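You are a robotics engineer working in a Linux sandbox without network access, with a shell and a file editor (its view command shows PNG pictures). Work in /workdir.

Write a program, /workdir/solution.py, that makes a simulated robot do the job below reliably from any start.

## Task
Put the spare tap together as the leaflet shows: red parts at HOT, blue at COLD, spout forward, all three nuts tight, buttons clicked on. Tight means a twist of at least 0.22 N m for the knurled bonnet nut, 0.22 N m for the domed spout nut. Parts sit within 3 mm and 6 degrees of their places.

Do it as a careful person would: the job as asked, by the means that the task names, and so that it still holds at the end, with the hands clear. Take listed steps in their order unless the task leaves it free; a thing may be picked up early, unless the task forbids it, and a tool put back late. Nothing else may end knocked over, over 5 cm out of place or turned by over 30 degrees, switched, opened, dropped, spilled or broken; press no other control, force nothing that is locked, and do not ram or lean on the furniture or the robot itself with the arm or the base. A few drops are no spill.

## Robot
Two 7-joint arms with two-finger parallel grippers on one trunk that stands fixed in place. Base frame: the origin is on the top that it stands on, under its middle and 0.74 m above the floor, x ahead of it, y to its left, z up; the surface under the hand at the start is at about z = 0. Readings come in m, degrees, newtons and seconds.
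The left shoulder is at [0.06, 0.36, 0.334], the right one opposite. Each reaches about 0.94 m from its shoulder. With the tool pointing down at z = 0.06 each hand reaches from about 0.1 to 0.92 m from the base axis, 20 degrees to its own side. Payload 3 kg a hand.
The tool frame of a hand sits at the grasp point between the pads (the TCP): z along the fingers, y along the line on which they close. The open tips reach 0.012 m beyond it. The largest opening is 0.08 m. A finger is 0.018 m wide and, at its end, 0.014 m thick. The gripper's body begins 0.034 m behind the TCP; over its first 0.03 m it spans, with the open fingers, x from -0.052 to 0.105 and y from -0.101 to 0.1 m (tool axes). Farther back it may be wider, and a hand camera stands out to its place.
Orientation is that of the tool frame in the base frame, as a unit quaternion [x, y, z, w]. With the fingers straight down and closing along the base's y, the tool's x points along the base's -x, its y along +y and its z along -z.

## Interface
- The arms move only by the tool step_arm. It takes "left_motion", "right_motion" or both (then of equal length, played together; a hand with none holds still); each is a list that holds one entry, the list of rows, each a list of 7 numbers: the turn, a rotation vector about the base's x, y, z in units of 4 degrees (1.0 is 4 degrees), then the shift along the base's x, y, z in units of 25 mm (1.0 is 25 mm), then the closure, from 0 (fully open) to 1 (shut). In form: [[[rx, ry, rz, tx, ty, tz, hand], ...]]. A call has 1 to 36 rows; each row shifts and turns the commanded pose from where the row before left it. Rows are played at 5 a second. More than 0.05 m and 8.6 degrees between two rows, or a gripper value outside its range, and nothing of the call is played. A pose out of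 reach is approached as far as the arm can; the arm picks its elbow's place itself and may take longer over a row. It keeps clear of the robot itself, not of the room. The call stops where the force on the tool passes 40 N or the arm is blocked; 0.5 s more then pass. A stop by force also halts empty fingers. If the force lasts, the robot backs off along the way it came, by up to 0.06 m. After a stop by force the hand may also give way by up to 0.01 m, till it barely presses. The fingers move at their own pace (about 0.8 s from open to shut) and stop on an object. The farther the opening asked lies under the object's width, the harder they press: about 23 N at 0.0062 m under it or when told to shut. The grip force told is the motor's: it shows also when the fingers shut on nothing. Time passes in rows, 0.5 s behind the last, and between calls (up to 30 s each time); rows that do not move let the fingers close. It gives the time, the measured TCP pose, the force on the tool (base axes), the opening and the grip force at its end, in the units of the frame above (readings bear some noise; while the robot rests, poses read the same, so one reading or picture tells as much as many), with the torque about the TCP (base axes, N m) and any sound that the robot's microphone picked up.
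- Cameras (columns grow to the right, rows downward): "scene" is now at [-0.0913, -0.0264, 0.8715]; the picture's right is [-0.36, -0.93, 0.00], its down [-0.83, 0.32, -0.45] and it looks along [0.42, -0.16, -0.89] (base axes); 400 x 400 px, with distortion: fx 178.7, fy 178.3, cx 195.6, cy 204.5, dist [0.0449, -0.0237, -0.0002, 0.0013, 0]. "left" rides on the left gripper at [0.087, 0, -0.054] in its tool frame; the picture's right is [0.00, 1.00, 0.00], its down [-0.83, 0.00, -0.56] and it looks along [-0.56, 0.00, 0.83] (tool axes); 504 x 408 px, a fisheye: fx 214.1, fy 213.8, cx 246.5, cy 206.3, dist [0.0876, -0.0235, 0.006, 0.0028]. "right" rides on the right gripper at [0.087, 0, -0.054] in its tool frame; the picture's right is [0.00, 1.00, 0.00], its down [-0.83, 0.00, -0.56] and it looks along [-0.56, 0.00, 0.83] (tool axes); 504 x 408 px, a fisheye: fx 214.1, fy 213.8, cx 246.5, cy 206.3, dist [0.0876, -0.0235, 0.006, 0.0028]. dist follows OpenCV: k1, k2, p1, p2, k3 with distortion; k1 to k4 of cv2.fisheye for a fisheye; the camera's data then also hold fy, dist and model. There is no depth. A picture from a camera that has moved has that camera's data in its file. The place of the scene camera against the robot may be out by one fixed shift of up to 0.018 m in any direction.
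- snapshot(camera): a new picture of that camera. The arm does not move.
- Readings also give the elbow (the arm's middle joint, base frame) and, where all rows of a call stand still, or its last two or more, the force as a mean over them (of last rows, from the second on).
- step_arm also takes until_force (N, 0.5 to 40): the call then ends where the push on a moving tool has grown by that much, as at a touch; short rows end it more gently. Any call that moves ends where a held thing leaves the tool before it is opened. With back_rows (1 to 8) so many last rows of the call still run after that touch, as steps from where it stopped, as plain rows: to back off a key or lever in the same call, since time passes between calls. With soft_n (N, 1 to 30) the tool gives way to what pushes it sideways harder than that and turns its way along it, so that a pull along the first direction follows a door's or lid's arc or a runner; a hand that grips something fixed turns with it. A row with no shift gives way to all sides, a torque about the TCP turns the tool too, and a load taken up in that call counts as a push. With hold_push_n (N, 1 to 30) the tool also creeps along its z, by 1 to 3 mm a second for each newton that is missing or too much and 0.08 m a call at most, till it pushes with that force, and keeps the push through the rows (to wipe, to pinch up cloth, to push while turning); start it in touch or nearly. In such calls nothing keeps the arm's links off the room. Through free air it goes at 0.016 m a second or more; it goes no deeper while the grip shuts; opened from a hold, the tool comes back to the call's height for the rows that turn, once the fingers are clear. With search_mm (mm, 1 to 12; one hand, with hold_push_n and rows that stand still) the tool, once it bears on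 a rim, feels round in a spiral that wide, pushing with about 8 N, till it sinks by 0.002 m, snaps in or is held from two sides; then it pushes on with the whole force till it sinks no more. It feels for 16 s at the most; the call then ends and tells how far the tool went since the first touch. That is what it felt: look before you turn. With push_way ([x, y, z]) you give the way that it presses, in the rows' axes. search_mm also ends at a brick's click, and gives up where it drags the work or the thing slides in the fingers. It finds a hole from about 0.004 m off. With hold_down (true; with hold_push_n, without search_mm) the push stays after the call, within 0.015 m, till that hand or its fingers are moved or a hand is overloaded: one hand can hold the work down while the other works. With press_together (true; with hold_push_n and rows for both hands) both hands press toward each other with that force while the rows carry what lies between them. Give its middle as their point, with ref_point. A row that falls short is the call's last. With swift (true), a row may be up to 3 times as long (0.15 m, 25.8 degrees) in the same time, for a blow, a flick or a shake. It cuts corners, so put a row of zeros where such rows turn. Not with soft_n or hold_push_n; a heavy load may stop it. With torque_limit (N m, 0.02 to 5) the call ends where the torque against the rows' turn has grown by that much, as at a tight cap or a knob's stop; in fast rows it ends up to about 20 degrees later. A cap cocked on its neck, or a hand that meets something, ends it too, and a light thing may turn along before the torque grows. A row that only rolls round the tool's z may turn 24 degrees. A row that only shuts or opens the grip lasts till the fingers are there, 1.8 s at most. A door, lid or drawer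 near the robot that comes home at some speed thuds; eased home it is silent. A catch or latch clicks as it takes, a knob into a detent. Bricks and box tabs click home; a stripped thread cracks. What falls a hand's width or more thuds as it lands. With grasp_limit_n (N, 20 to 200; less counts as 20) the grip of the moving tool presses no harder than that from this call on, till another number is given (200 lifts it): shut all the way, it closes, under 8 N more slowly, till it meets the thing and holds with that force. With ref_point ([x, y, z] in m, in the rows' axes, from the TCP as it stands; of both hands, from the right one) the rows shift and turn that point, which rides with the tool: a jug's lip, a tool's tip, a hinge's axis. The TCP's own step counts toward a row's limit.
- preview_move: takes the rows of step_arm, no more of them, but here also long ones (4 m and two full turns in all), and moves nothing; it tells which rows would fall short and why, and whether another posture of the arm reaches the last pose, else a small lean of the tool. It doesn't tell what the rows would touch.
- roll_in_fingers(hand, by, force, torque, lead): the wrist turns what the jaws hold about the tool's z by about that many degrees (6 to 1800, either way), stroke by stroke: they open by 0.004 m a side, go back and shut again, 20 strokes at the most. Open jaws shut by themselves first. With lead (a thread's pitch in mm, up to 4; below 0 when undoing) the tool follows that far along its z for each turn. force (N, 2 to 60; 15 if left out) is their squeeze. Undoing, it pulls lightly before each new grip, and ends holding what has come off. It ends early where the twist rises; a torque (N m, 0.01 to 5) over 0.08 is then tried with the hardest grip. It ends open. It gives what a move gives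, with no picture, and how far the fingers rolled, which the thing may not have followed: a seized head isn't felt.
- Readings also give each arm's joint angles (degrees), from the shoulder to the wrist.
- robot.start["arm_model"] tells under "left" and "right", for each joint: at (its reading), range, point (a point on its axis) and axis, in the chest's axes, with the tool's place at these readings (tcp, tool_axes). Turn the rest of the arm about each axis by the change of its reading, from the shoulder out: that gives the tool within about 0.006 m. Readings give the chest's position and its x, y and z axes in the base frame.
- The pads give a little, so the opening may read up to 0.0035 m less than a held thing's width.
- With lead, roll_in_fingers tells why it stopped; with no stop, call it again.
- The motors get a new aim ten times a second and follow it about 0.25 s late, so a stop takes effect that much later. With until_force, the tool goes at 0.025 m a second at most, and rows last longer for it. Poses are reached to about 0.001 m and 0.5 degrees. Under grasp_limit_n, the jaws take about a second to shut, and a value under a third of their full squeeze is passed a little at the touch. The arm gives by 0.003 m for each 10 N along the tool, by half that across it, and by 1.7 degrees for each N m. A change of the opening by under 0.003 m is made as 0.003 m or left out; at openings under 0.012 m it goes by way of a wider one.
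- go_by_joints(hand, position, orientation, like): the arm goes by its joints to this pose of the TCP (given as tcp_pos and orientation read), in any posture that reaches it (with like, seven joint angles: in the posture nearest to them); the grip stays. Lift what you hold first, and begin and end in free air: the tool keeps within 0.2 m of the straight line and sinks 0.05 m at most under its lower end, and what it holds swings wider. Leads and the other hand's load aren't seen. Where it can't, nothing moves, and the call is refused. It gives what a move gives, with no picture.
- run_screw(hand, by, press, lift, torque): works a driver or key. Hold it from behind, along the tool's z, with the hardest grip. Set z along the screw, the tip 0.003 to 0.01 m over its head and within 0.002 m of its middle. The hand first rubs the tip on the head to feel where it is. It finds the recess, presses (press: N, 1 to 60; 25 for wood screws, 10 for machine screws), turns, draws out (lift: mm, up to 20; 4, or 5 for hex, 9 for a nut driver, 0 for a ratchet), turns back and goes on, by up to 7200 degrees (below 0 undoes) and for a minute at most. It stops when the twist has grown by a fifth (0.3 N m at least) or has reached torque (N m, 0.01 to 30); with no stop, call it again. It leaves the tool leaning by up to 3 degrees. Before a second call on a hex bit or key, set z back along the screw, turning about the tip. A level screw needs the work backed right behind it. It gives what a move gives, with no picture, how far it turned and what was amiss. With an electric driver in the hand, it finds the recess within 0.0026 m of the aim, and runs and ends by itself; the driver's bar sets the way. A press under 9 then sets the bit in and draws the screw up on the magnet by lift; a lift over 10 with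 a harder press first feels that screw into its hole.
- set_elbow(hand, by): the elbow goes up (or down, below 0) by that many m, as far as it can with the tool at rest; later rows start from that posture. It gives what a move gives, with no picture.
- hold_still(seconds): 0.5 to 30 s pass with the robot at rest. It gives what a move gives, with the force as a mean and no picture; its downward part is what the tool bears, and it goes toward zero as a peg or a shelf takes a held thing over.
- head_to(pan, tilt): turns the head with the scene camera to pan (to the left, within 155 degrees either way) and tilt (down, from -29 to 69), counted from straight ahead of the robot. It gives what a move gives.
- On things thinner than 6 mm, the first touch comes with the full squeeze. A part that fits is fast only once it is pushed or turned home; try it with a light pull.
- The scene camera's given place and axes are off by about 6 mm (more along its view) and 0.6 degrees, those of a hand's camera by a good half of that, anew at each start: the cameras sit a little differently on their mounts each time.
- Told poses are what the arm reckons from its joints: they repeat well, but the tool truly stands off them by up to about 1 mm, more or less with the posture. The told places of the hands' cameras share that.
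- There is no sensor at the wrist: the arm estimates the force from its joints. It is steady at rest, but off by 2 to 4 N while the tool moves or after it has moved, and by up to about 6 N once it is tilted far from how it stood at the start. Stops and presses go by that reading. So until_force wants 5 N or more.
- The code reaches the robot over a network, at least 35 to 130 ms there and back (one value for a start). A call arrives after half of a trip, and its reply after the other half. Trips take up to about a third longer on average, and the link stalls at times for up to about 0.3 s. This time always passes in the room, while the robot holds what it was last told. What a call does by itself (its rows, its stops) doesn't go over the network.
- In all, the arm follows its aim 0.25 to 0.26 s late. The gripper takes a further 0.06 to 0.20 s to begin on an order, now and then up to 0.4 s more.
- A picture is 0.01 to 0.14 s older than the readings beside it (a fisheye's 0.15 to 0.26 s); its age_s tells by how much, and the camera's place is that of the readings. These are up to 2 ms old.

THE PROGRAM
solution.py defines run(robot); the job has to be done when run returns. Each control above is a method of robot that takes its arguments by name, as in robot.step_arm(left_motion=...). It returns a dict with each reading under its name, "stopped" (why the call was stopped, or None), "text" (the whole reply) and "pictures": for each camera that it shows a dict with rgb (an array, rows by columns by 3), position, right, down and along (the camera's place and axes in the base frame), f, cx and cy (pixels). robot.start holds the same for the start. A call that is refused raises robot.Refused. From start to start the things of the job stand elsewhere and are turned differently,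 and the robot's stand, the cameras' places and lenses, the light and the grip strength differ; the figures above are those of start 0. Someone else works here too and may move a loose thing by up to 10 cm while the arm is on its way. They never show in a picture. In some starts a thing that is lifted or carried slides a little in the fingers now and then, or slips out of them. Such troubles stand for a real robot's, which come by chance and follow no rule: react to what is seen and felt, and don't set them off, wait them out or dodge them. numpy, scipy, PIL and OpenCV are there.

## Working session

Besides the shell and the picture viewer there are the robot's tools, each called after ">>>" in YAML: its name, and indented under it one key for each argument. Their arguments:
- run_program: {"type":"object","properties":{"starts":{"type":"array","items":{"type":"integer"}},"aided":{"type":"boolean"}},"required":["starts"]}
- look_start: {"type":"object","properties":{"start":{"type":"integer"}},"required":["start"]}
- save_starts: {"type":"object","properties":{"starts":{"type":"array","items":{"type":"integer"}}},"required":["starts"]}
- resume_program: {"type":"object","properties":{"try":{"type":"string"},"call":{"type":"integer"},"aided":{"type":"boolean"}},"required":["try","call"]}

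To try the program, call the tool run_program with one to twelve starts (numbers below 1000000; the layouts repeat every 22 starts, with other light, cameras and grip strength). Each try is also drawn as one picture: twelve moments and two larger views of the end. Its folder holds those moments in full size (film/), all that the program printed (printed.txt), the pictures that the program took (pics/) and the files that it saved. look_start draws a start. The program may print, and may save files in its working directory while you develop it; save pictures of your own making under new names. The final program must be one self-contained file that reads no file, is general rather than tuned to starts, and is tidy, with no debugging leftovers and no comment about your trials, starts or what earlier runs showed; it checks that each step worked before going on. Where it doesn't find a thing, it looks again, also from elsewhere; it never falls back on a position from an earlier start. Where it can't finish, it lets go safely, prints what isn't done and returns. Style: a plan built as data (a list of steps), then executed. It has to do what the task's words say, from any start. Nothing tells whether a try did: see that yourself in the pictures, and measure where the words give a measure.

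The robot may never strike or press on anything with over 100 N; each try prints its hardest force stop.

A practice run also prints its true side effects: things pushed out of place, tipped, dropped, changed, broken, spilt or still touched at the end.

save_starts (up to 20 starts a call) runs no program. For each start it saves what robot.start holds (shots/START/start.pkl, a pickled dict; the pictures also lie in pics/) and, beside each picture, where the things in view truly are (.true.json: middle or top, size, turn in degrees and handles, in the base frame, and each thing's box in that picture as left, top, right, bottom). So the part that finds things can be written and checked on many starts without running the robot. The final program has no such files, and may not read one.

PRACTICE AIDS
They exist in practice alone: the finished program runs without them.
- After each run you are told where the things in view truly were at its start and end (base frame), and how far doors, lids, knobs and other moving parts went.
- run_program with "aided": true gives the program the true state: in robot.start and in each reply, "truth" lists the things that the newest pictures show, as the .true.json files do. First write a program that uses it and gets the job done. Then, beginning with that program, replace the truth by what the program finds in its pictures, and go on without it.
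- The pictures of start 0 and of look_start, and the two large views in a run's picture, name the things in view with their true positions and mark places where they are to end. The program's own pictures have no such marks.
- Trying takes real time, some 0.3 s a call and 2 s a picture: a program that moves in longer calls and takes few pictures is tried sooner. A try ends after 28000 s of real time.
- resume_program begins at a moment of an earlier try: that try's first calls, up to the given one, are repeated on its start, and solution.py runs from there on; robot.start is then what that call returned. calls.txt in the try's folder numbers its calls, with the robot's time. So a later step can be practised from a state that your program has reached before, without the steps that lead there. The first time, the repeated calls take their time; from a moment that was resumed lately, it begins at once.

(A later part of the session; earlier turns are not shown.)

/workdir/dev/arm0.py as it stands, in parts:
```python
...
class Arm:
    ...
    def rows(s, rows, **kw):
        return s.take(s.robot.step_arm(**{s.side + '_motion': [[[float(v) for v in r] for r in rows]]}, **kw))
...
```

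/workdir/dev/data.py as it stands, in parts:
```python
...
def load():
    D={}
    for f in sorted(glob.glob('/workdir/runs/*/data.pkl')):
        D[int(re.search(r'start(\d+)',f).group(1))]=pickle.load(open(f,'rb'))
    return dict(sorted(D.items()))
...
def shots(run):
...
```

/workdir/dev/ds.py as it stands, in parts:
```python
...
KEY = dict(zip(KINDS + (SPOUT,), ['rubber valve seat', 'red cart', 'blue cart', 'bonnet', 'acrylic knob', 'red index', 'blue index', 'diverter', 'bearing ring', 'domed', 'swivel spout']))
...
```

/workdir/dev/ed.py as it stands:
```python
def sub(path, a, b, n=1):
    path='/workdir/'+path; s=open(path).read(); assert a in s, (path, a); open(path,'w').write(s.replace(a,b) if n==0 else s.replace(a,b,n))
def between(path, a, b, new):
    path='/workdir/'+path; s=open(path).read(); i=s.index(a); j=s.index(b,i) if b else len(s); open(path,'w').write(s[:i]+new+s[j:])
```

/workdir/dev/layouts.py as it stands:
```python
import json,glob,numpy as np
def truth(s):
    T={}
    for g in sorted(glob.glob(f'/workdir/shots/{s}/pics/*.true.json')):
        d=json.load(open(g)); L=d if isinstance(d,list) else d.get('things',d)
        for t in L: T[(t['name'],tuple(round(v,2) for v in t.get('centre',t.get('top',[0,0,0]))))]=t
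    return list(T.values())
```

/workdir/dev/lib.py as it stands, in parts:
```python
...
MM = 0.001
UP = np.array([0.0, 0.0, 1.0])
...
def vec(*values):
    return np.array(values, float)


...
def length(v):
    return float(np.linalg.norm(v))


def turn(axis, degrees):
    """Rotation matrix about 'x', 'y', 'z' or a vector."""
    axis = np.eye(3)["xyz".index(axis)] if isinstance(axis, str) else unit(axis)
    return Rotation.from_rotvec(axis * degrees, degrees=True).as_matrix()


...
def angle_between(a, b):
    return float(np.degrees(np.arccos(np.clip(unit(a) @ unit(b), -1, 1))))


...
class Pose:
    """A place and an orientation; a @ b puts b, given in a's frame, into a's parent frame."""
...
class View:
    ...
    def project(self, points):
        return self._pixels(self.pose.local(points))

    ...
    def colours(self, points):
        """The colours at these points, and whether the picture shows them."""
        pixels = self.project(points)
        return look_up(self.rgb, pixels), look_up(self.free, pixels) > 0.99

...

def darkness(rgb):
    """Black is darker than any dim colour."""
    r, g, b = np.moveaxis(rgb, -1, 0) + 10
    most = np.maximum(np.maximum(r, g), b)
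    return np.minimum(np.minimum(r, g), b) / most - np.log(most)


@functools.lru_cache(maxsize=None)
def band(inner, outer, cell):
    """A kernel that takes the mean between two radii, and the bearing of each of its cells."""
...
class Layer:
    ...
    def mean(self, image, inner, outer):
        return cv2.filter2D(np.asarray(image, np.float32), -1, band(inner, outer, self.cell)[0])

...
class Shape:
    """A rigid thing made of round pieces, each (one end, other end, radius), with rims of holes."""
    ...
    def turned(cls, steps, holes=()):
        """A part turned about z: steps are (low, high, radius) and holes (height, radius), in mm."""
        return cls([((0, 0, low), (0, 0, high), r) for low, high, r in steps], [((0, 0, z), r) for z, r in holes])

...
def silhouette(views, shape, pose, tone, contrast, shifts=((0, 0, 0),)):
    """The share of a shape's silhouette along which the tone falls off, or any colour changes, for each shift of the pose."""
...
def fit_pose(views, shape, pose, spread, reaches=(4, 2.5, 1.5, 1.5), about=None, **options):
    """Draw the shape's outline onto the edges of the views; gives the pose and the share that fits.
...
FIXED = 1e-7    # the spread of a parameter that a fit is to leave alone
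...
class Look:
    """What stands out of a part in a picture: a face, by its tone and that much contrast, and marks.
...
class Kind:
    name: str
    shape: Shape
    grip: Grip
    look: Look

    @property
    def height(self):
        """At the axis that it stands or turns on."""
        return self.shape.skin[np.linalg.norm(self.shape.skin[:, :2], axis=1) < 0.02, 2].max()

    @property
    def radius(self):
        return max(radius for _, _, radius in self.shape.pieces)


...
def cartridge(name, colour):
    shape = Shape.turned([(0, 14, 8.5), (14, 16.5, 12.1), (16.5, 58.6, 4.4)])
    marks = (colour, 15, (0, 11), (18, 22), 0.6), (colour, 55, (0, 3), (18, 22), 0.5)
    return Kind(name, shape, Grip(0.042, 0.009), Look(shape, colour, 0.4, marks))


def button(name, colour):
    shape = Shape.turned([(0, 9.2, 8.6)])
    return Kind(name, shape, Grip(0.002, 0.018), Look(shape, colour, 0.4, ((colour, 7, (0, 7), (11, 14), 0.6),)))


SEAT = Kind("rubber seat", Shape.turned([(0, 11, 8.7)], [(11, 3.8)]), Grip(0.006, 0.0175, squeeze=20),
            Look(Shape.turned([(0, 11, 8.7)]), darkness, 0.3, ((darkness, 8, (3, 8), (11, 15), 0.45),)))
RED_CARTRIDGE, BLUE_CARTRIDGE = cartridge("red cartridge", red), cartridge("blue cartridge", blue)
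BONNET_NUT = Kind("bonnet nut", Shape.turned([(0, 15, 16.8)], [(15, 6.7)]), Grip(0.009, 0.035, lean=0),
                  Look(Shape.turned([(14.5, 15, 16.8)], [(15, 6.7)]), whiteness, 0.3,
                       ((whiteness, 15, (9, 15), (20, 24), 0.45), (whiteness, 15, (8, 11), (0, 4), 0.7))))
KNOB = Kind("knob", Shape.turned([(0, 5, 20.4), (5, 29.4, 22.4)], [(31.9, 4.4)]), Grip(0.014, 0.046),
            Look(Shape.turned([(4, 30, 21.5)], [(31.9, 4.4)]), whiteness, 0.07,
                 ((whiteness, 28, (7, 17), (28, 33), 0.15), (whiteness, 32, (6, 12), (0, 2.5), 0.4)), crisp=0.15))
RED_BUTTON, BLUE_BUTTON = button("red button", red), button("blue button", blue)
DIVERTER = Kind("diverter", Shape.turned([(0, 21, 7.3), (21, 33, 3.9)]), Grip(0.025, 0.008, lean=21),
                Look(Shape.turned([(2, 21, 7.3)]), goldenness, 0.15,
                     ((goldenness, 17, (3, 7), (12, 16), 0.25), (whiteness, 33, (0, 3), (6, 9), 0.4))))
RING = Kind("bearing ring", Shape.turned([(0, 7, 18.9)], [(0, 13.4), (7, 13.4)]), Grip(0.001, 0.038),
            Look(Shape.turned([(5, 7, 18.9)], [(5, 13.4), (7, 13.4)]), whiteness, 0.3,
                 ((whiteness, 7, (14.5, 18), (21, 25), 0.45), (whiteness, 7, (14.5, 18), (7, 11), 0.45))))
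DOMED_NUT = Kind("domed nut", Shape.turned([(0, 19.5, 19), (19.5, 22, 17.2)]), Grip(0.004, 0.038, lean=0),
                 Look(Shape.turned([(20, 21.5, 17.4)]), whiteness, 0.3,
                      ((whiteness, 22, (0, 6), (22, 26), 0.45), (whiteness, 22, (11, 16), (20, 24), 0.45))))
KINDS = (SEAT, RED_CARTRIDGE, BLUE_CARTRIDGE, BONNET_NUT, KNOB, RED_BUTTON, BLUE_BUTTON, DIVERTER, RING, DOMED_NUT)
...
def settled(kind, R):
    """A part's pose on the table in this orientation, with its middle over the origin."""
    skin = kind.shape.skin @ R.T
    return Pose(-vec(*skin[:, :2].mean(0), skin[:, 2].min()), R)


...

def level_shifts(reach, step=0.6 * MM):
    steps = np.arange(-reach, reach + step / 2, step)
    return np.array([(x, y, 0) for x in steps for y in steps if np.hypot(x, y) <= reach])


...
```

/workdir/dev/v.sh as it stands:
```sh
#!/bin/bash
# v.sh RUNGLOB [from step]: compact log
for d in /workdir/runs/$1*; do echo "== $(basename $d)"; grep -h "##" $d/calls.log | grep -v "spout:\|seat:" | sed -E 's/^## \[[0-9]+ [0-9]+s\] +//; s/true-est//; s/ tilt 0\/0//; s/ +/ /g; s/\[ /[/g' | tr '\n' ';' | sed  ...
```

>>> run_program:
  starts: [6,19]
  aided: true

```text
start 6: the program ran to its end; ended at 864 s after 617 calls; force stops 0; side effects: none; picture: runs/045_start6/film.png
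truly, at the start (base frame, m): rubber valve seat middle [0.506, -0.08, 0.006], turned -101.0 degrees; red cartridge middle [0.161, -0.214, 0.03], turned -163.0 degrees; acrylic knob middle [0.347, 0.212, 0.016], turned 40.0 degrees; rubber valve seat middle [0.302, -0.172, 0.006], turned -9.0 degrees; blue cartridge middle [0.337, -0.049, 0.03], turned -144.0 degrees; acrylic knob middle [0.602, 0.123, 0.016], turned 82.0 degrees; nylon bearing ring middle [0.259, -0.224, 0.004], turned -29.0 degrees; nylon bearing ring middle [0.254, -0.297, 0.004], turned -51.0 degrees; swivel spout middle [0.326, -0.43, 0.026], turned -180.0 degrees; knurled bonnet nut middle [0.355, 0.132, 0.008], turned 103.0 degrees; red index button middle [0.392, -0.314, 0.005], turned -96.0 degrees; knurled bonnet nut middle [0.394, 0.067, 0.008], turned 166.0 degrees; blue index button middle [0.346, -0.315, 0.005], turned -95.0 degrees; domed spout nut middle [0.458, 0.076, 0.013], turned -43.0 degrees; tap leaflet middle [0.629, -0.15, 0.133], turned -90.0 degrees; spout rest middle [0.344, -0.395, 0.023], turned -89.0 degrees
truly, at the end (base frame, m): red cartridge middle [0.268, 0.12, 0.023], turned 145.0 degrees; acrylic knob middle [0.271, 0.207, 0.016], turned 91.0 degrees; rubber valve seat middle [0.33, 0.056, 0.006], turned -136.0 degrees; blue cartridge middle [0.337, -0.049, 0.03], turned -144.0 degrees; acrylic knob middle [0.602, 0.123, 0.016], turned 82.0 degrees; spray diverter middle [0.17, 0.071, 0.017], turned -52.0 degrees; nylon bearing ring middle [0.289, -0.136, 0.004], turned -56.0 degrees; nylon bearing ring middle [0.254, -0.297, 0.004], turned -51.0 degrees; swivel spout middle [0.326, -0.43, 0.026], turned -180.0 degrees; knurled bonnet nut middle [0.286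, 0.123, 0.008], turned -107.0 degrees; red index button middle [0.395, -0.32, 0.005], turned -78.0 degrees; knurled bonnet nut middle [0.394, 0.067, 0.008], turned 166.0 degrees; blue index button middle [0.346, -0.315, 0.005], turned -95.0 degrees; domed spout nut middle [0.505, 0.036, 0.013], turned -124.0 degrees; cartridge holder middle [0.25, -0.02, 0.007], turned -90.0 degrees; knurled thumb nut middle [0.24, 0.26, 0.005], turned -90.0 degrees

start 19: the program ran to its end; ended at 1508 s after 1114 calls; force stops 0; side effects: none; picture: runs/045_start19/film.png
truly, at the start (base frame, m): rubber valve seat middle [0.259, -0.278, 0.006], turned 63.0 degrees; red cartridge middle [0.305, -0.297, 0.03], turned 140.0 degrees; acrylic knob middle [0.352, -0.083, 0.016], turned -117.0 degrees; rubber valve seat middle [0.412, 0.119, 0.006], turned -18.0 degrees; blue cartridge middle [0.277, 0.07, 0.03], turned -117.0 degrees; acrylic knob middle [0.483, 0.05, 0.016], turned 7.0 degrees; spray diverter middle [0.336, -0.208, 0.017], turned -30.0 degrees; nylon bearing ring middle [0.228, -0.375, 0.004], turned -91.0 degrees; nylon bearing ring middle [0.172, -0.191, 0.004], turned -79.0 degrees; swivel spout middle [0.3, -0.524, 0.03], turned 124.0 degrees; knurled bonnet nut middle [0.114, 0.016, 0.008], turned 119.0 degrees; red index button middle [0.346, -0.253, 0.005], turned -92.0 degrees; knurled bonnet nut middle [0.335, 0.0, 0.008], turned -62.0 degrees; blue index button middle [0.354, -0.397, 0.005], turned 91.0 degrees; domed spout nut middle [0.559, 0.021, 0.013], turned -14.0 degrees; tap leaflet middle [0.611, -0.248, 0.133], turned -93.0 degrees
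truly, at the end (base frame, m): rubber valve seat middle [0.259, -0.278, 0.006], turned 63.0 degrees; red cartridge middle [0.379, -0.634, 0.03], turned 64.0 degrees; acrylic knob middle [0.352, -0.083, 0.016], turned -117.0 degrees; blue cartridge middle [0.277, 0.07, 0.03], turned -117.0 degrees; acrylic knob middle [0.342, 0.136, 0.016], turned 136.0 degrees; spray diverter middle [0.362, 0.068, 0.017], turned -174.0 degrees; nylon bearing ring middle [0.228, -0.375, 0.004], turned -91.0 degrees; swivel spout middle [0.3, -0.524, 0.03], turned 124.0 degrees; knurled bonnet nut middle [0.114, 0.016, 0.008], turned 119.0 degrees; red index button middle [0.176, -0.04, 0.005], turned 106.0 degrees; knurled bonnet nut middle [0.407, 0.022, 0.008], turned 82.0 degrees; domed spout nut middle [0.456, -0.016, 0.013], turned -133.0 degrees; cartridge holder middle [0.25, -0.12, 0.007], turned -90.0 degrees; knurled thumb nut middle [0.24, 0.16, 0.005], turned -90.0 degrees; bearing bridge middle [0.34, 0.2, 0.004], turned -90.0 degrees; micro switch block middle [0.435, 0.22, 0.012], turned -90.0 degrees
```

```bash
cd /workdir; dev/v.sh 045 | grep -v "^tap" | sed -E 's/held [^;]*tilt/tilt/g; s/ op[0-9.]+//g; s/c[0-9]+ unsuited;//g; s/set aside[^;]*;//g; s/truly [a-z ]+ \[[^]]*\]/=>/g; s/ yaw [-0-9.]+ axis [-0-9]+//g' | cut -c1-700
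```

```text
== 045_start19
 0 bonnet nut;held [0.4 -1.6 -0. ];pitch 27 cost 8;=> tilt 180 released at 81/30 [22.1 15.5 -13.1];tilt 180/180;pitch 27 cost 8;=> tilt 90 released at 99/-150 [2.9 3.5 -2.9];tilt 90/90;pitch 27 cost 11;=> tilt 0 released at 15/-60 [-1.1 2.2 -6.5];
 1 knob;held [0.5 -0.8 -0. ];pitch 27 cost 7;=> tilt 90 released at 84/30 [4. 1.4 -3.4];tilt 90/90;pitch 3 cost 18;=> tilt 180 released at 150/30 [9.6 4.7 -8.6];tilt 180/180;pitch 27 cost 6;=> tilt 90 released at 96/-150 [10.9 -5.5 -2.1];tilt 90/90;pitch 3 cost 18;=> tilt 0 released at 30/-150 [-1.6 4.3 -9.7];
 2 domed nut;held [-0.7 0.6 -0. ];pitch 15 cost 17;=> tilt 180 released at 72/180 [-34. -4. -12.8];tilt 180/180;pitch 27 cost 8;=> tilt 90 released at 99/-90 [-5. 7.1 -2.2];tilt 90/90;pitch 21 cost 33;=> tilt 180 released at 54/-90 [19. -41.3 -13.3];tilt 180/180;pitch 45 cost 41;=> tilt 90 released at 102/-30 [-7.8 4. -1.6];tilt 90/90;pitch 3 cost 25;=> tilt 0 released at 39/-90 [-0. 13.3 -10. ];
 3 red button;close red button [345.5 -253.2] right lean0 0.68 moved [-0.2 0.3] [0.7 -0.1 0. ];held [0.7 -1.1 -0. ];held [1.1 -1.1 -1. ];pitch 21 cost 16;=> tilt 90 released at 69/30 [0.7 4.8 -3.2];tilt 90/90;pitch 3 cost 30;=> tilt 180 released at 132/30 [10.7 6.9 -5. ];tilt 179/180;pitch 27 cost 11;=> tilt 90 released at 105/-150 [0.3 6.2 -3.3];tilt 90/90;pitch 3 cost 30;=> tilt 0 released at 48/-150 [8.3 4.1 -6.3];
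 4 rubber seat;held [0.8 -1.2 -0. ];pitch 45 cost 11;=> tilt 90 released at 75/-180 [-5.3 5. -4.4];tilt 90/90;pitch 27 cost 13;=> tilt 180 released at 162/120 [-1.5 2. -4.3];tilt 180/180;pitch 45 cost 11;=> tilt 90 released at 105/-0 [-5.7 -1. -4.2];tilt 90/90;pitch 27 cost 13;=> tilt 0 released at 18/-60 [-2.6 2.2 -5.3];
 5 bearing ring;held [-0.5 0.2 -1. ];pitch 45 cost 10;=> tilt 0 released at 78/-120 [7.2 23.4 -15.8];
 6 red cartridge;held [-0.6 -0.9 0. ];pitch 57 cost 6;=> tilt 100 released at 87/180 [-4.2 2. -4.2];tilt 99/100;pitch 27 cost 9;=> tilt 0 released at 7/-150 [3.8 2.5 -1.8];
 7 diverter;held [-1.7 -0.9 -0. ];pitch 45 cost 13;=> tilt 90 released at 75/180 [-1.3 -3. -7.4];tilt 90/90;pitch 21 cost 10;=> tilt 0 released at 12/-180 [2.6 -0. -5.6];

== 045_start6
 0 bonnet nut;held [-1.5 -0.5 -0. ];pitch 27 cost 8;=> tilt 90 released at 81/150 [-3.1 0.5 -3.1];tilt 90/90;pitch 21 cost 16;ValueError: min() iterable argument is empty @ tumble:2489 > set_aside:1885 > look_for:2477 > by_truth:2459;
 1 knob;pitch 27 cost 7;=> tilt 108 released at 84/-0 [10. 3. -2.2];tilt 108/90;pitch 27 cost 8;=> tilt 180 released at 168/0 [13.9 2.1 1.4];pitch 27 cost 6;=> tilt 0 released at 97/-90 [-8.4 91.4 -22.5];
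 2 domed nut;held [-1.8 -0.6 -1. ];pitch 21 cost 9;TROUBLE the right arm was stopped: stopped in row 5 (right hand): the held thing left the tool; th @ _run_code>tumble>set_aside>try_go>follow;Trouble: the right arm was stopped: stopped in row 5 (right hand): the held thing left the tool; the commanded pose is now the measured one @ tumble:2489 > set_aside:1874 > try_go:1375 > follow:1121;=> tilt 180 released at 0/137 [46.3 -40.2 -149.6];
 3 red button;close red button [393.1 -315. ] right lean0 0.76 moved [-0.9 0.4] [-0.2 0.7 0. ];TROUBLE the right arm was stopped: stopped in row 5 (right hand): the held thing left the tool; th @ tumble>move_aside>take>move>follow;Trouble: the right arm was stopped: stopped in row 5 (right hand): the held thing left the tool; the commanded pose is now the measured one @ tumble:2484 > move_aside:1896 > take:1745 > move:1126 > follow:1121;scan [392.2 -314.7 44.5];
 4 rubber seat;held [0.1 -0. -0. ];pitch 27 cost 11;=> tilt 90 released at 75/60 [-0.3 2.4 -3.8];tilt 90/90;pitch 21 cost 18;=> tilt 180 released at 156/60 [1.6 3.8 -4.6];TROUBLE the hand met something over the rubber seat @ _run_code>tumble>take>come_down;Trouble: the hand met something over the rubber seat @ tumble:2489 > take:1739 > come_down:1733;
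 5 bearing ring;held [0.7 0. -1.1];pitch 27 cost 8;TROUBLE the right arm was stopped: stopped in row 21 (right hand): the held thing left the tool; t @ _run_code>tumble>set_aside>try_go>follow;Trouble: the right arm was stopped: stopped in row 21 (right hand): the held thing left the tool; the commanded pose is now the measured one @ tumble:2489 > set_aside:1874 > try_go:1375 > follow:1121;=> tilt 0 released at 31/60 [-19.6 -31.9 -161.1];
 6 red cartridge;held [-0.7 0.4 -1. ];pitch 57 cost 6;=> tilt 61 released at 87/180 [-4.1 4. -2.3];TROUBLE the red cartridge is not between the fingers as it should be @ _run_code>tumble>take>close_on>check_grip;Trouble: the red cartridge is not between the fingers as it should be @ tumble:2489 > take:1743 > close_on:1770 > check_grip:1775;=> tilt 61 released at 100/-170 [0. -0.1 13.7];
 7 diverter;held [-0. 0.8 0. ];pitch 51 cost 10;=> tilt 90 released at 78/90 [2.1 -1.6 -2.9];tilt 90/90;pitch 21 cost 10;=> tilt 0 released at 12/-120 [2.3 3.5 -5.6];
```

```bash
cd /workdir/dev; export OMP_NUM_THREADS=1 OPENBLAS_NUM_THREADS=1; cat > t64.py <<'E'
from data import *
from ds import KEY
ORDER=(BONNET_NUT, KNOB, DOMED_NUT, RED_BUTTON, SEAT, RING, RED_CARTRIDGE, DIVERTER)
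def cases(run):
    """groups of views with the truth of the tumbled part"""
    V=[v for v in shots(run) if v.step is not None]; out=[]; seen0={}
    for v in V:
        if v.held: continue
        k=ORDER[v.step]
        if v.tag=='fallen' or v.tag in('fclose','look_twice'):
            T=[t for t in v.truth if KEY[k] in t['name']]
            if not T: continue
            t=min(T,key=lambda t:angle_between(v.pose.R[:,2],np.array(t['centre'])-v.pose.p)-40*(t['tilt']>20))
            key=(v.step,tuple(np.round(t['centre'],2)),t['tilt']//20)
            if not out or out[-1]['key']!=key: out.append(dict(key=key,kind=k,t=t,far=[],near=[]))
            out[-1]['far' if v.tag=='fallen' else 'near'].append(v)
    return out
def crop(v,c,size=110):
    d=length(v.pose.p-c); half=.034*214/d; u=v.project(np.array(c)); s=size/2/half
    M=np.array([[s,0,size/2-u[0]*s],[0,s,size/2-u[1]*s]]); return cv2.warpAffine(v.rgb,M,(size,size),flags=cv2.INTER_CUBIC).clip(0,255).astype(np.uint8)[::-1,::-1].copy()
if __name__=='__main__':
    C=cases(sys.argv[1]); rows=[]
    for k in ORDER:
        r=[]
        for lo,hi in((0,20),(160,181),(21,159)):
            c=[c for c in C if c['kind'] is k and lo<=c['t']['tilt']<=hi]
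            far=[(v,x) for x in c for v in x['far']][:1]; near=[(v,x) for x in c for v in x['near']][:2]
            ims=[crop(v,x['t']['centre'],128) for v,x in far+near]; ims+=[np.zeros((128,128,3),np.uint8)]*(3-len(ims)); r+=ims
        rows.append(np.hstack(r))
    cv2.imwrite('/tmp/m.png',np.vstack(rows)[...,::-1])
E
python t64.py 045_start19
```

```text
(no output)
```

View /tmp/m.png

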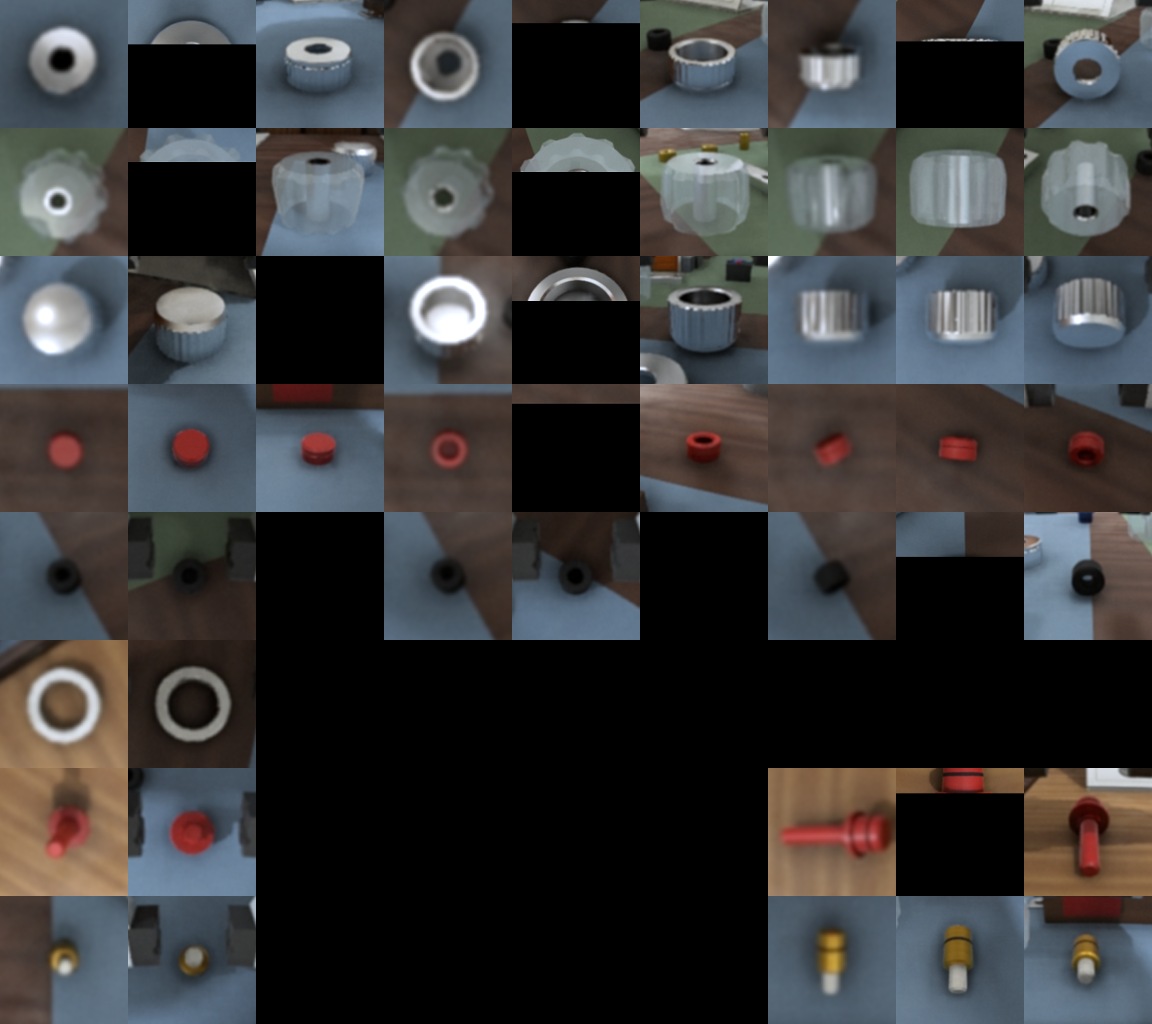

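```bash
cd /workdir/dev; export OMP_NUM_THREADS=1 OPENBLAS_NUM_THREADS=1; cat > t65.py <<'E'
from t64 import *
rows=[]
for run in ('045_start19','045_start6','042_start17'):
    V=shots(run)
    for lo,hi in((0,10),(170,180)):
        L=[]
        for v in V:
            if v.held and v.held.kind is KNOB: continue
            for t in v.truth:
                c=np.array(t['centre'])
                if 'acrylic' in t['name'] and lo<=t['tilt']<=hi and c[2]<.03 and v.colours(c[None])[1][0] and v.colours(c[None]+UP*.02)[1][0] and length(v.pose.p-c)<.3: L.append((angle_between(v.pose.p-c,UP),v,c))
        L.sort(key=lambda x:x[0]); L=[L[int(i)] for i in np.linspace(0,len(L)-1,7)] if len(L)>7 else L
        ims=[]
        for a,v,c in L:
            im=crop(v,c,160); cv2.putText(im,'%d %.0f'%(a,length(v.pose.p-c)*1000),(2,12),0,.4,(255,255,0),1); ims.append(im)
        rows.append(np.hstack(ims+[np.zeros((160,160,3),np.uint8)]*(7-len(ims))))
cv2.imwrite('/tmp/m.png',np.vstack(rows)[...,::-1])
E
python t65.py
```

```text
(no output)
```

View /tmp/m.png

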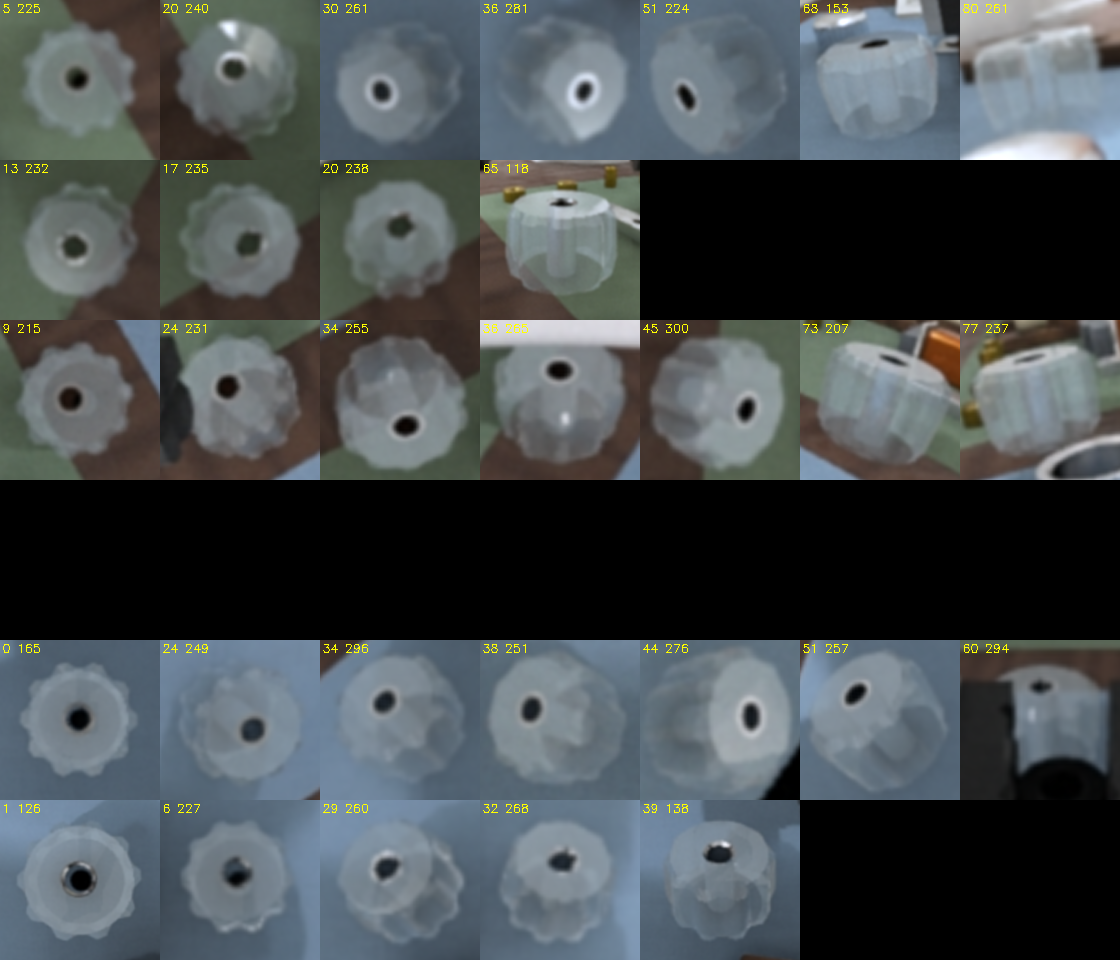

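```bash
cd /workdir; PYTHONPATH=dev python - <<'E'
from ed import *
D='src/d_parts.py'; B='src/b_view.py'
sub(D,'''    grip: Grip
    look: Look

''','''    grip: Grip
    look: Look
    mouth: float = 0.0      # the radius of the opening under a part that has a right way up, in mm
    lies: tuple = (90,)     # the tilts at which it rests on its side

''')
between(D,'@functools.lru_cache(maxsize=None)\ndef resting_poses','def level_shifts(','')
sub(D,"Look(shape, colour, 0.4, marks))","Look(shape, colour, 0.4, marks), lies=(61, 100))")
sub(D,"((colour, 7, (0, 7), (11, 14), 0.6),)))","((colour, 7, (0, 7), (11, 14), 0.6),)), mouth=4.6)")
sub(D,"(whiteness, 15, (8, 11), (0, 4), 0.7))))","(whiteness, 15, (8, 11), (0, 4), 0.7))), mouth=13.4)")
sub(D,"crisp=0.15))","crisp=0.15), mouth=6.4)")
sub(D,"(whiteness, 22, (11, 16), (20, 24), 0.45))))","(whiteness, 22, (11, 16), (20, 24), 0.45))), mouth=13.4)")
sub(B,'def darkness(','''def brightness(rgb):
    return np.log(rgb.max(-1) + 20)


def darkness(''')
E
dev/build.sh dev/lib.py; cd dev; export OMP_NUM_THREADS=1 OPENBLAS_NUM_THREADS=1; cat > t66.py <<'E'
from t64 import *
def score(views,kind,R,xy):
    look=kind.look; pose=settled(kind,R)+xy; sh=level_shifts(.008,1.3*MM)
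    a=silhouette(views,kind.shape,pose,None,7,sh); b=silhouette(views,kind.shape,pose,look.tone,look.contrast,sh)
    k=(a+b).argmax(); return a[k]+b[k],pose+sh[k],a[k],b[k]
for run in sys.argv[1:]:
  for c in cases(run):
    V=c['far']; k=c['kind']; t=c['t']
    if len(V)<2: continue
    xy=np.array(t['centre'])*(1,1,0)+vec(.002,-.002,0); t0=time.time(); o=''
    for name,Rs in (('up',[np.eye(3)]),('inv',[turn('x',180)]),*((str(tl),[turn('z',y)@turn('y',tl) for y in range(0,360,15)]) for tl in k.lies)):
        s,p,a,b=max((score(V,k,R,xy) for R in Rs),key=lambda x:x[0])
        p2,share=fit_pose(V,k.shape,p,[.003,.003,.001,FIXED,FIXED,.1 if len(Rs)>1 else FIXED],(2.5,1.5,1.5),creases=False)
        a=silhouette(V,k.shape,p2,None,7)[0]; b=silhouette(V,k.shape,p2,k.look.tone,k.look.contrast)[0]
        o+=' %s %.2f %.2f %.2f |'%(name,a,b,share)
        if name=='up' and k.mouth:
            top=k.height*1000; m=Shape.turned([(top-.1,top,k.mouth)]); o+=' M%.2f |'%silhouette(V,m,p2,brightness,-.25,level_shifts(.001,.5*MM)).max()
    print(k.name.split()[-1][:4],t['tilt'],len(V),o,'%.1fs'%(time.time()-t0))
E
python t66.py 045_start19 045_start6
```

```text
nut 180 3  up 0.88 0.83 0.45 | M0.87 | inv 0.94 0.93 0.57 | 90 0.90 0.56 0.27 | 0.7s
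nut 90 3  up 0.66 0.24 0.12 | M-0.03 | inv 0.66 0.31 0.11 | 90 0.80 0.72 0.25 | 0.7s
nut 0 3  up 0.96 0.96 0.46 | M-0.08 | inv 0.94 0.95 0.46 | 90 0.83 0.57 0.18 | 0.7s
knob 90 3  up 0.73 0.62 0.16 | M-0.19 | inv 0.73 0.72 0.17 | 90 0.88 0.93 0.25 | 1.0s
knob 180 3  up 0.93 0.98 0.32 | M0.66 | inv 0.94 0.98 0.36 | 90 0.70 0.73 0.14 | 1.0s
knob 90 3  up 0.72 0.65 0.18 | M-0.18 | inv 0.68 0.70 0.14 | 90 0.92 0.94 0.30 | 1.0s
knob 0 3  up 0.91 0.98 0.31 | M0.41 | inv 0.91 0.96 0.29 | 90 0.77 0.85 0.15 | 1.0s
nut 180 3  up 0.86 0.63 0.23 | M0.77 | inv 0.91 0.88 0.42 | 90 0.89 0.72 0.19 | 0.6s
nut 90 3  up 0.67 0.36 0.12 | M-0.03 | inv 0.67 0.35 0.12 | 90 0.73 0.54 0.24 | 0.4s
nut 180 3  up 0.94 0.92 0.49 | M0.92 | inv 0.93 0.92 0.49 | 90 0.87 0.71 0.14 | 0.4s
nut 90 3  up 0.64 0.40 0.11 | M-0.12 | inv 0.63 0.40 0.14 | 90 0.79 0.62 0.25 | 0.4s
nut 0 3  up 0.84 0.76 0.19 | M0.09 | inv 0.84 0.76 0.17 | 90 0.71 0.49 0.15 | 0.4s
butt 90 3  up 0.72 0.81 0.11 | M-0.22 | inv 0.73 0.86 0.13 | 90 0.84 0.91 0.35 | 0.2s
butt 180 3  up 0.93 0.86 0.40 | M0.90 | inv 0.93 0.86 0.41 | 90 0.84 0.64 0.25 | 0.2s
butt 90 3  up 0.74 0.84 0.15 | M-0.24 | inv 0.75 0.85 0.16 | 90 0.85 0.83 0.29 | 0.2s
butt 0 3  up 0.91 0.92 0.26 | M-0.16 | inv 0.91 0.90 0.27 | 90 0.83 0.62 0.15 | 0.2s
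seat 90 3  up 0.67 0.75 0.17 | inv 0.76 0.92 0.21 | 90 0.78 0.81 0.30 | 0.3s
seat 180 3  up 0.79 0.69 0.41 | inv 0.80 0.93 0.45 | 90 0.73 0.83 0.19 | 0.3s
seat 90 3  up 0.73 0.77 0.17 | inv 0.83 0.92 0.25 | 90 0.84 0.83 0.39 | 0.3s
seat 0 3  up 0.82 0.70 0.39 | inv 0.83 0.94 0.44 | 90 0.71 0.86 0.20 | 0.3s
ring 0 3  up 0.98 0.98 0.51 | inv 0.98 0.98 0.50 | 90 0.72 0.40 0.15 | 0.5s
cart 100 3  up 0.65 0.32 0.13 | inv 0.54 0.20 0.10 | 61 0.73 0.60 0.13 | 100 0.82 0.82 0.21 | 1.0s
cart 0 3  up 0.84 0.96 0.30 | inv 0.56 0.36 0.08 | 61 0.56 0.43 0.09 | 100 0.54 0.36 0.10 | 0.9s
dive 90 3  up 0.74 0.88 0.07 | inv 0.73 0.79 0.07 | 90 0.87 0.92 0.22 | 0.5s
dive 0 3  up 0.89 0.86 0.31 | inv 0.77 0.82 0.17 | 90 0.61 0.40 0.09 | 0.3s
nut 90 3  up 0.64 0.18 0.16 | M0.11 | inv 0.64 0.26 0.14 | 90 0.78 0.66 0.34 | 0.7s
knob 108 3  up 0.56 0.43 0.18 | M0.08 | inv 0.58 0.42 0.12 | 90 0.56 0.48 0.16 | 1.0s
knob 180 3  up 0.67 0.49 0.18 | M0.18 | inv 0.66 0.51 0.18 | 90 0.63 0.49 0.16 | 1.0s
knob 0 3  up 0.93 0.98 0.35 | M0.47 | inv 0.92 0.95 0.25 | 90 0.74 0.76 0.21 | 1.0s
nut 180 3  up 0.97 0.97 0.51 | M0.86 | inv 0.97 0.97 0.50 | 90 0.87 0.72 0.28 | 0.9s
seat 90 3  up 0.81 0.78 0.27 | inv 0.90 0.91 0.26 | 90 0.92 0.88 0.55 | 0.5s
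seat 180 3  up 0.94 0.70 0.53 | inv 0.94 0.94 0.59 | 90 0.86 0.85 0.27 | 0.5s
ring 0 3  up 0.98 0.98 0.53 | inv 0.98 0.98 0.51 | 90 0.67 0.26 0.16 | 0.8s
cart 61 6  up 0.80 0.28 0.16 | inv 0.61 0.19 0.13 | 61 0.96 0.83 0.36 | 100 0.79 0.42 0.17 | 1.8s
dive 90 3  up 0.74 0.72 0.17 | inv 0.76 0.50 0.16 | 90 0.84 0.56 0.28 | 0.3s
dive 0 3  up 0.90 0.71 0.34 | inv 0.75 0.74 0.15 | 90 0.55 0.34 0.12 | 0.3s
```

```bash
cd /workdir/dev; export OMP_NUM_THREADS=1 OPENBLAS_NUM_THREADS=1; cat > t67.py <<'E'
from t64 import *
rs=np.arange(3,10,.5)*MM; ang=np.linspace(0,2*np.pi,24,endpoint=False); ring=np.stack([np.cos(ang),np.sin(ang),0*ang],1)
HOLE=Shape.turned([(31.8,31.9,4.6)]); out=[]
for run in ('045_start19','045_start6','042_start17','042_start0','042_start14','043_start8','043_start13','043_start10','042_start9'):
    for v in shots(run):
        if v.held and v.held.kind is KNOB: continue
        for t in v.truth:
            c=np.array(t['centre'])
            if 'acrylic' in t['name'] and (t['tilt']<5 or t['tilt']>175) and c[2]<.03 and v.colours(c[None]+UP*.016)[1][0] and length(v.pose.p-c)<.26:
                a=angle_between(v.pose.p-c-UP*.016,UP)
                if a>50: continue
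                sh=level_shifts(.004,.3*MM); p=Pose(c*(1,1,0)); s=silhouette([v],HOLE,p,brightness,-.7,sh); p=p+sh[s.argmax()]
                if s.max()<.3: continue
                B=brightness(v.colours(p.p+UP*.0319+rs[:,None,None]*ring)[0]); out.append((run,t['tilt']>90,a,length(v.pose.p-c),B))
pickle.dump(out,open('/tmp/knob.pkl','wb'))
E
python t67.py; cat > t68.py <<'E'
import pickle,numpy as np
o=pickle.load(open('/tmp/knob.pkl','rb')); np.set_printoptions(precision=2,suppress=True,linewidth=200)
f=lambda B:np.median(B[5:8].mean(0)-B[10:13].mean(0))
for r,inv,a,d,B in o:
    if inv: print('INV',r[4:],round(a),round(d*1000),'%.2f'%f(B),(np.median(B,1)-np.median(B[-3:]))[:10])
for lo,hi in((0,10),(10,20),(20,30),(30,50)):
    L=[(B,d) for r,inv,a,d,B in o if not inv and lo<=a<hi]; print(lo,len(L),np.percentile([f(B) for B,d in L],[0,10,50,90]),np.mean([np.median(B,1)-np.median(B[-3:]) for B,d in L],0)[:10])
E
python t68.py
```

```text
INV start19 15 232 0.02 [-0.7  -0.62 -0.43 -0.26 -0.12 -0.    0.06  0.1   0.08  0.06]
INV start19 19 235 -0.08 [-0.68 -0.6  -0.47 -0.34 -0.22 -0.13 -0.07 -0.04 -0.03 -0.02]
INV start19 22 238 -0.13 [-0.75 -0.68 -0.55 -0.43 -0.3  -0.2  -0.12 -0.07 -0.02 -0.01]
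INV start17 7 227 -0.12 [-0.78 -0.55 -0.42 -0.38 -0.27 -0.15 -0.07 -0.04 -0.01 -0.  ]
INV start17 2 126 -0.10 [-1.5  -0.84 -0.53 -0.33 -0.24 -0.19 -0.09 -0.06 -0.05 -0.03]
INV start17 45 138 -0.14 [-1.13 -1.13 -0.98 -0.69 -0.45 -0.27 -0.11 -0.03 -0.02 -0.01]
0 16 [-0.23 -0.19 -0.11 -0.01] [-1.44 -1.12 -0.8  -0.52 -0.32 -0.21 -0.14 -0.09 -0.05 -0.03]
10 28 [-0.15 -0.08  0.05  0.29] [-0.57 -0.46 -0.3  -0.14 -0.01  0.07  0.09  0.08  0.06  0.03]
20 37 [-0.23 -0.06  0.1   0.24] [-0.72 -0.57 -0.37 -0.17 -0.01  0.08  0.11  0.09  0.06  0.03]
30 116 [-0.18 -0.04  0.04  0.18] [-0.92 -0.78 -0.56 -0.29 -0.06  0.05  0.08  0.06  0.03  0.01]
```

```bash
cd /workdir/dev; export OMP_NUM_THREADS=1 OPENBLAS_NUM_THREADS=1; cat > t69.py <<'E'
from t64 import *
L=[]
for run in ('045_start19','045_start6','042_start17'):
    for v in shots(run):
        for t in v.truth:
            c=np.array(t['centre'])
            if 'acrylic' in t['name'] and length(v.pose.p-c)<.145 and length(v.project(c)-v.middle)<170: L.append((run,t['tilt'],angle_between(v.pose.p-c,UP),v,c,bool(v.held)))
print([(r[4:],t,round(a),h) for r,t,a,v,c,h in L])
ims=[]
for r,t,a,v,c,h in L[:20]:
    im=crop(v,c,230); cv2.putText(im,'%d %d %.0f'%(t,a,length(v.pose.p-c)*1000),(2,12),0,.45,(255,255,0),1); ims.append(im)
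ims+=[ims[0]*0]*(-len(ims)%5)
cv2.imwrite('/tmp/m.png',np.vstack([np.hstack(ims[i:i+5]) for i in range(0,len(ims),5)])[...,::-1])
E
python t69.py
```

```text
[('start19', 0, 56, False), ('start19', 0, 65, False), ('start19', 0, 85, True), ('start19', 90, 2, False), ('start19', 90, 46, False), ('start19', 90, 61, True), ('start19', 180, 66, False), ('start19', 180, 85, True), ('start19', 90, 1, False), ('start19', 90, 45, False), ('start19', 90, 61, True), ('start19', 0, 56, False), ('start19', 0, 52, False), ('start19', 0, 63, False), ('start19', 0, 50, False), ('start6', 0, 47, False), ('start6', 108, 70, False), ('start6', 108, 94, True), ('start6', 180, 72, False), ('start17', 0, 40, False), ('start17', 0, 40, True), ('start17', 0, 28, False), ('start17', 0, 28, True), ('start17', 0, 24, True), ('start17', 0, 25, True), ('start17', 0, 25, True), ('start17', 0, 1, False), ('start17', 0, 40, False), ('start17', 0, 54, True), ('start17', 180, 2, False), ('start17', 180, 40, False), ('start17', 180, 54, True), ('start17', 180, 54, True), ('start17', 180, 54, True), ('start17', 0, 46, True), ('start17', 180, 49, False), ('start17', 180, 2, True), ('start17', 180, 13, True), ('start17', 180, 13, False), ('start17', 180, 9, True), ('start17', 180, 8, False)]
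```

View /tmp/m.png

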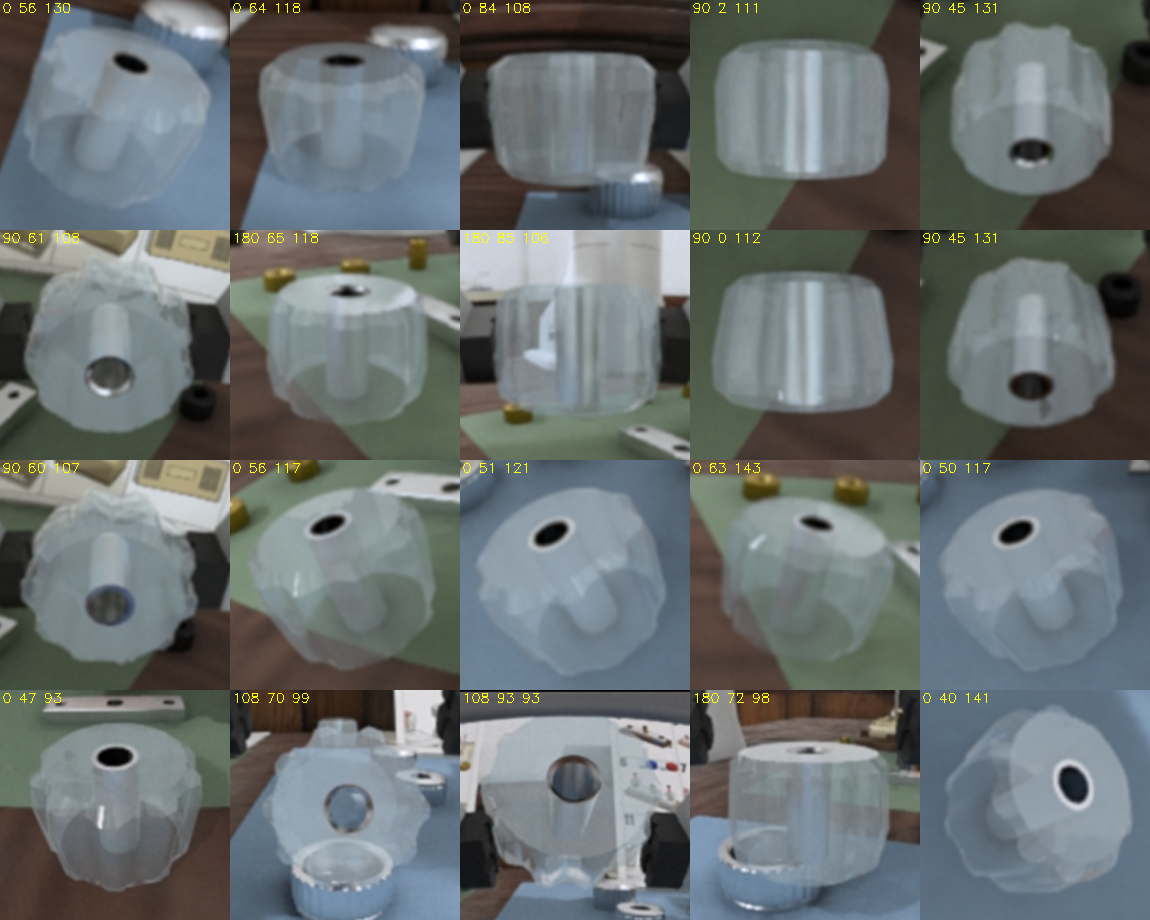

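```bash
cd /workdir/dev; export OMP_NUM_THREADS=1 OPENBLAS_NUM_THREADS=1; cat > t67.py <<'E'
from t64 import *
rs=np.arange(3,10,.5)*MM; ang=np.linspace(0,2*np.pi,24,endpoint=False); ring=np.stack([np.cos(ang),np.sin(ang),0*ang],1)
HOLE=Shape.turned([(31.8,31.9,4.6)]); out=[]
for run in sorted(d.split('/')[-2] for d in glob.glob('/workdir/runs/04[0-5]*/shots.pkl')):
    for v in shots(run):
        for t in v.truth:
            c=np.array(t['centre'])
            if 'acrylic' in t['name'] and (t['tilt']<5 or t['tilt']>175) and v.colours(c[None]+UP*.016)[1][0] and length(v.pose.p-c)<.2 and abs(c[2]-.086)>.002:
                a=angle_between(v.pose.p-c-UP*.016,UP)
                if a>70: continue
                sh=level_shifts(.005,.25*MM); p=Pose(c-UP*.016); s=silhouette([v],HOLE,p,brightness,-1.2,sh); p=p+sh[s.argmax()]
                B=brightness(v.colours(p.p+UP*.0319+rs[:,None,None]*ring)[0]); out.append((run,t['tilt']>90,a,length(v.pose.p-c),B,s.max(),crop(v,c+UP*.016,400)[150:250,150:250]))
pickle.dump(out,open('/tmp/knob.pkl','wb'))
E
python t67.py; cat > t68.py <<'E'
import pickle,numpy as np,cv2
o=pickle.load(open('/tmp/knob.pkl','rb')); np.set_printoptions(precision=2,suppress=True,linewidth=200)
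f=lambda B:np.median(B[4:7].max(0)-B[9:13].mean(0))
g=lambda B:np.percentile(B[4:8].max(0)-B[9:13].mean(0),25)
print([(round(a),round(d*1000),round(float(f(B)),2),round(float(g(B)),2)) for r,inv,a,d,B,s,im in o if inv])
for lo,hi in((0,15),(15,30),(30,45),(45,55),(55,70)):
    L=[B for r,inv,a,d,B,s,im in o if not inv and lo<=a<hi]; print(lo,len(L),np.percentile([f(B) for B in L],[0,10,50,90]),np.percentile([g(B) for B in L],[0,10,50,90]))
I=[x[6] for x in o if x[1]][:12]; U=[x[6] for x in sorted([x for x in o if not x[1] and 25<x[2]<60],key=lambda x:f(x[4]))][:24]
I+=[I[0]*0]*(12-len(I)); cv2.imwrite('/tmp/m.png',np.vstack([np.hstack(I),np.hstack(U[:12]),np.hstack(U[12:])])[...,::-1])
E
python t68.py
```

```text
[(2, 126, -0.16, -0.16), (45, 138, -0.1, -0.06), (61, 110, -0.1, -0.11), (61, 110, -0.01, -0.04), (61, 111, -0.05, -0.09)]
0 24 [-0.25 -0.2  -0.1   0.03] [-0.25 -0.2  -0.1   0.01]
15 18 [-0.3  -0.25 -0.14  0.25] [-0.53 -0.5  -0.16  0.2 ]
30 58 [-0.15 -0.01  0.12  0.31] [-0.07 -0.02  0.1   0.23]
45 35 [-0.41 -0.31  0.06  0.11] [-0.37 -0.17  0.04  0.08]
55 64 [-0.32 -0.01  0.05  0.1 ] [-0.23 -0.03  0.03  0.07]
```

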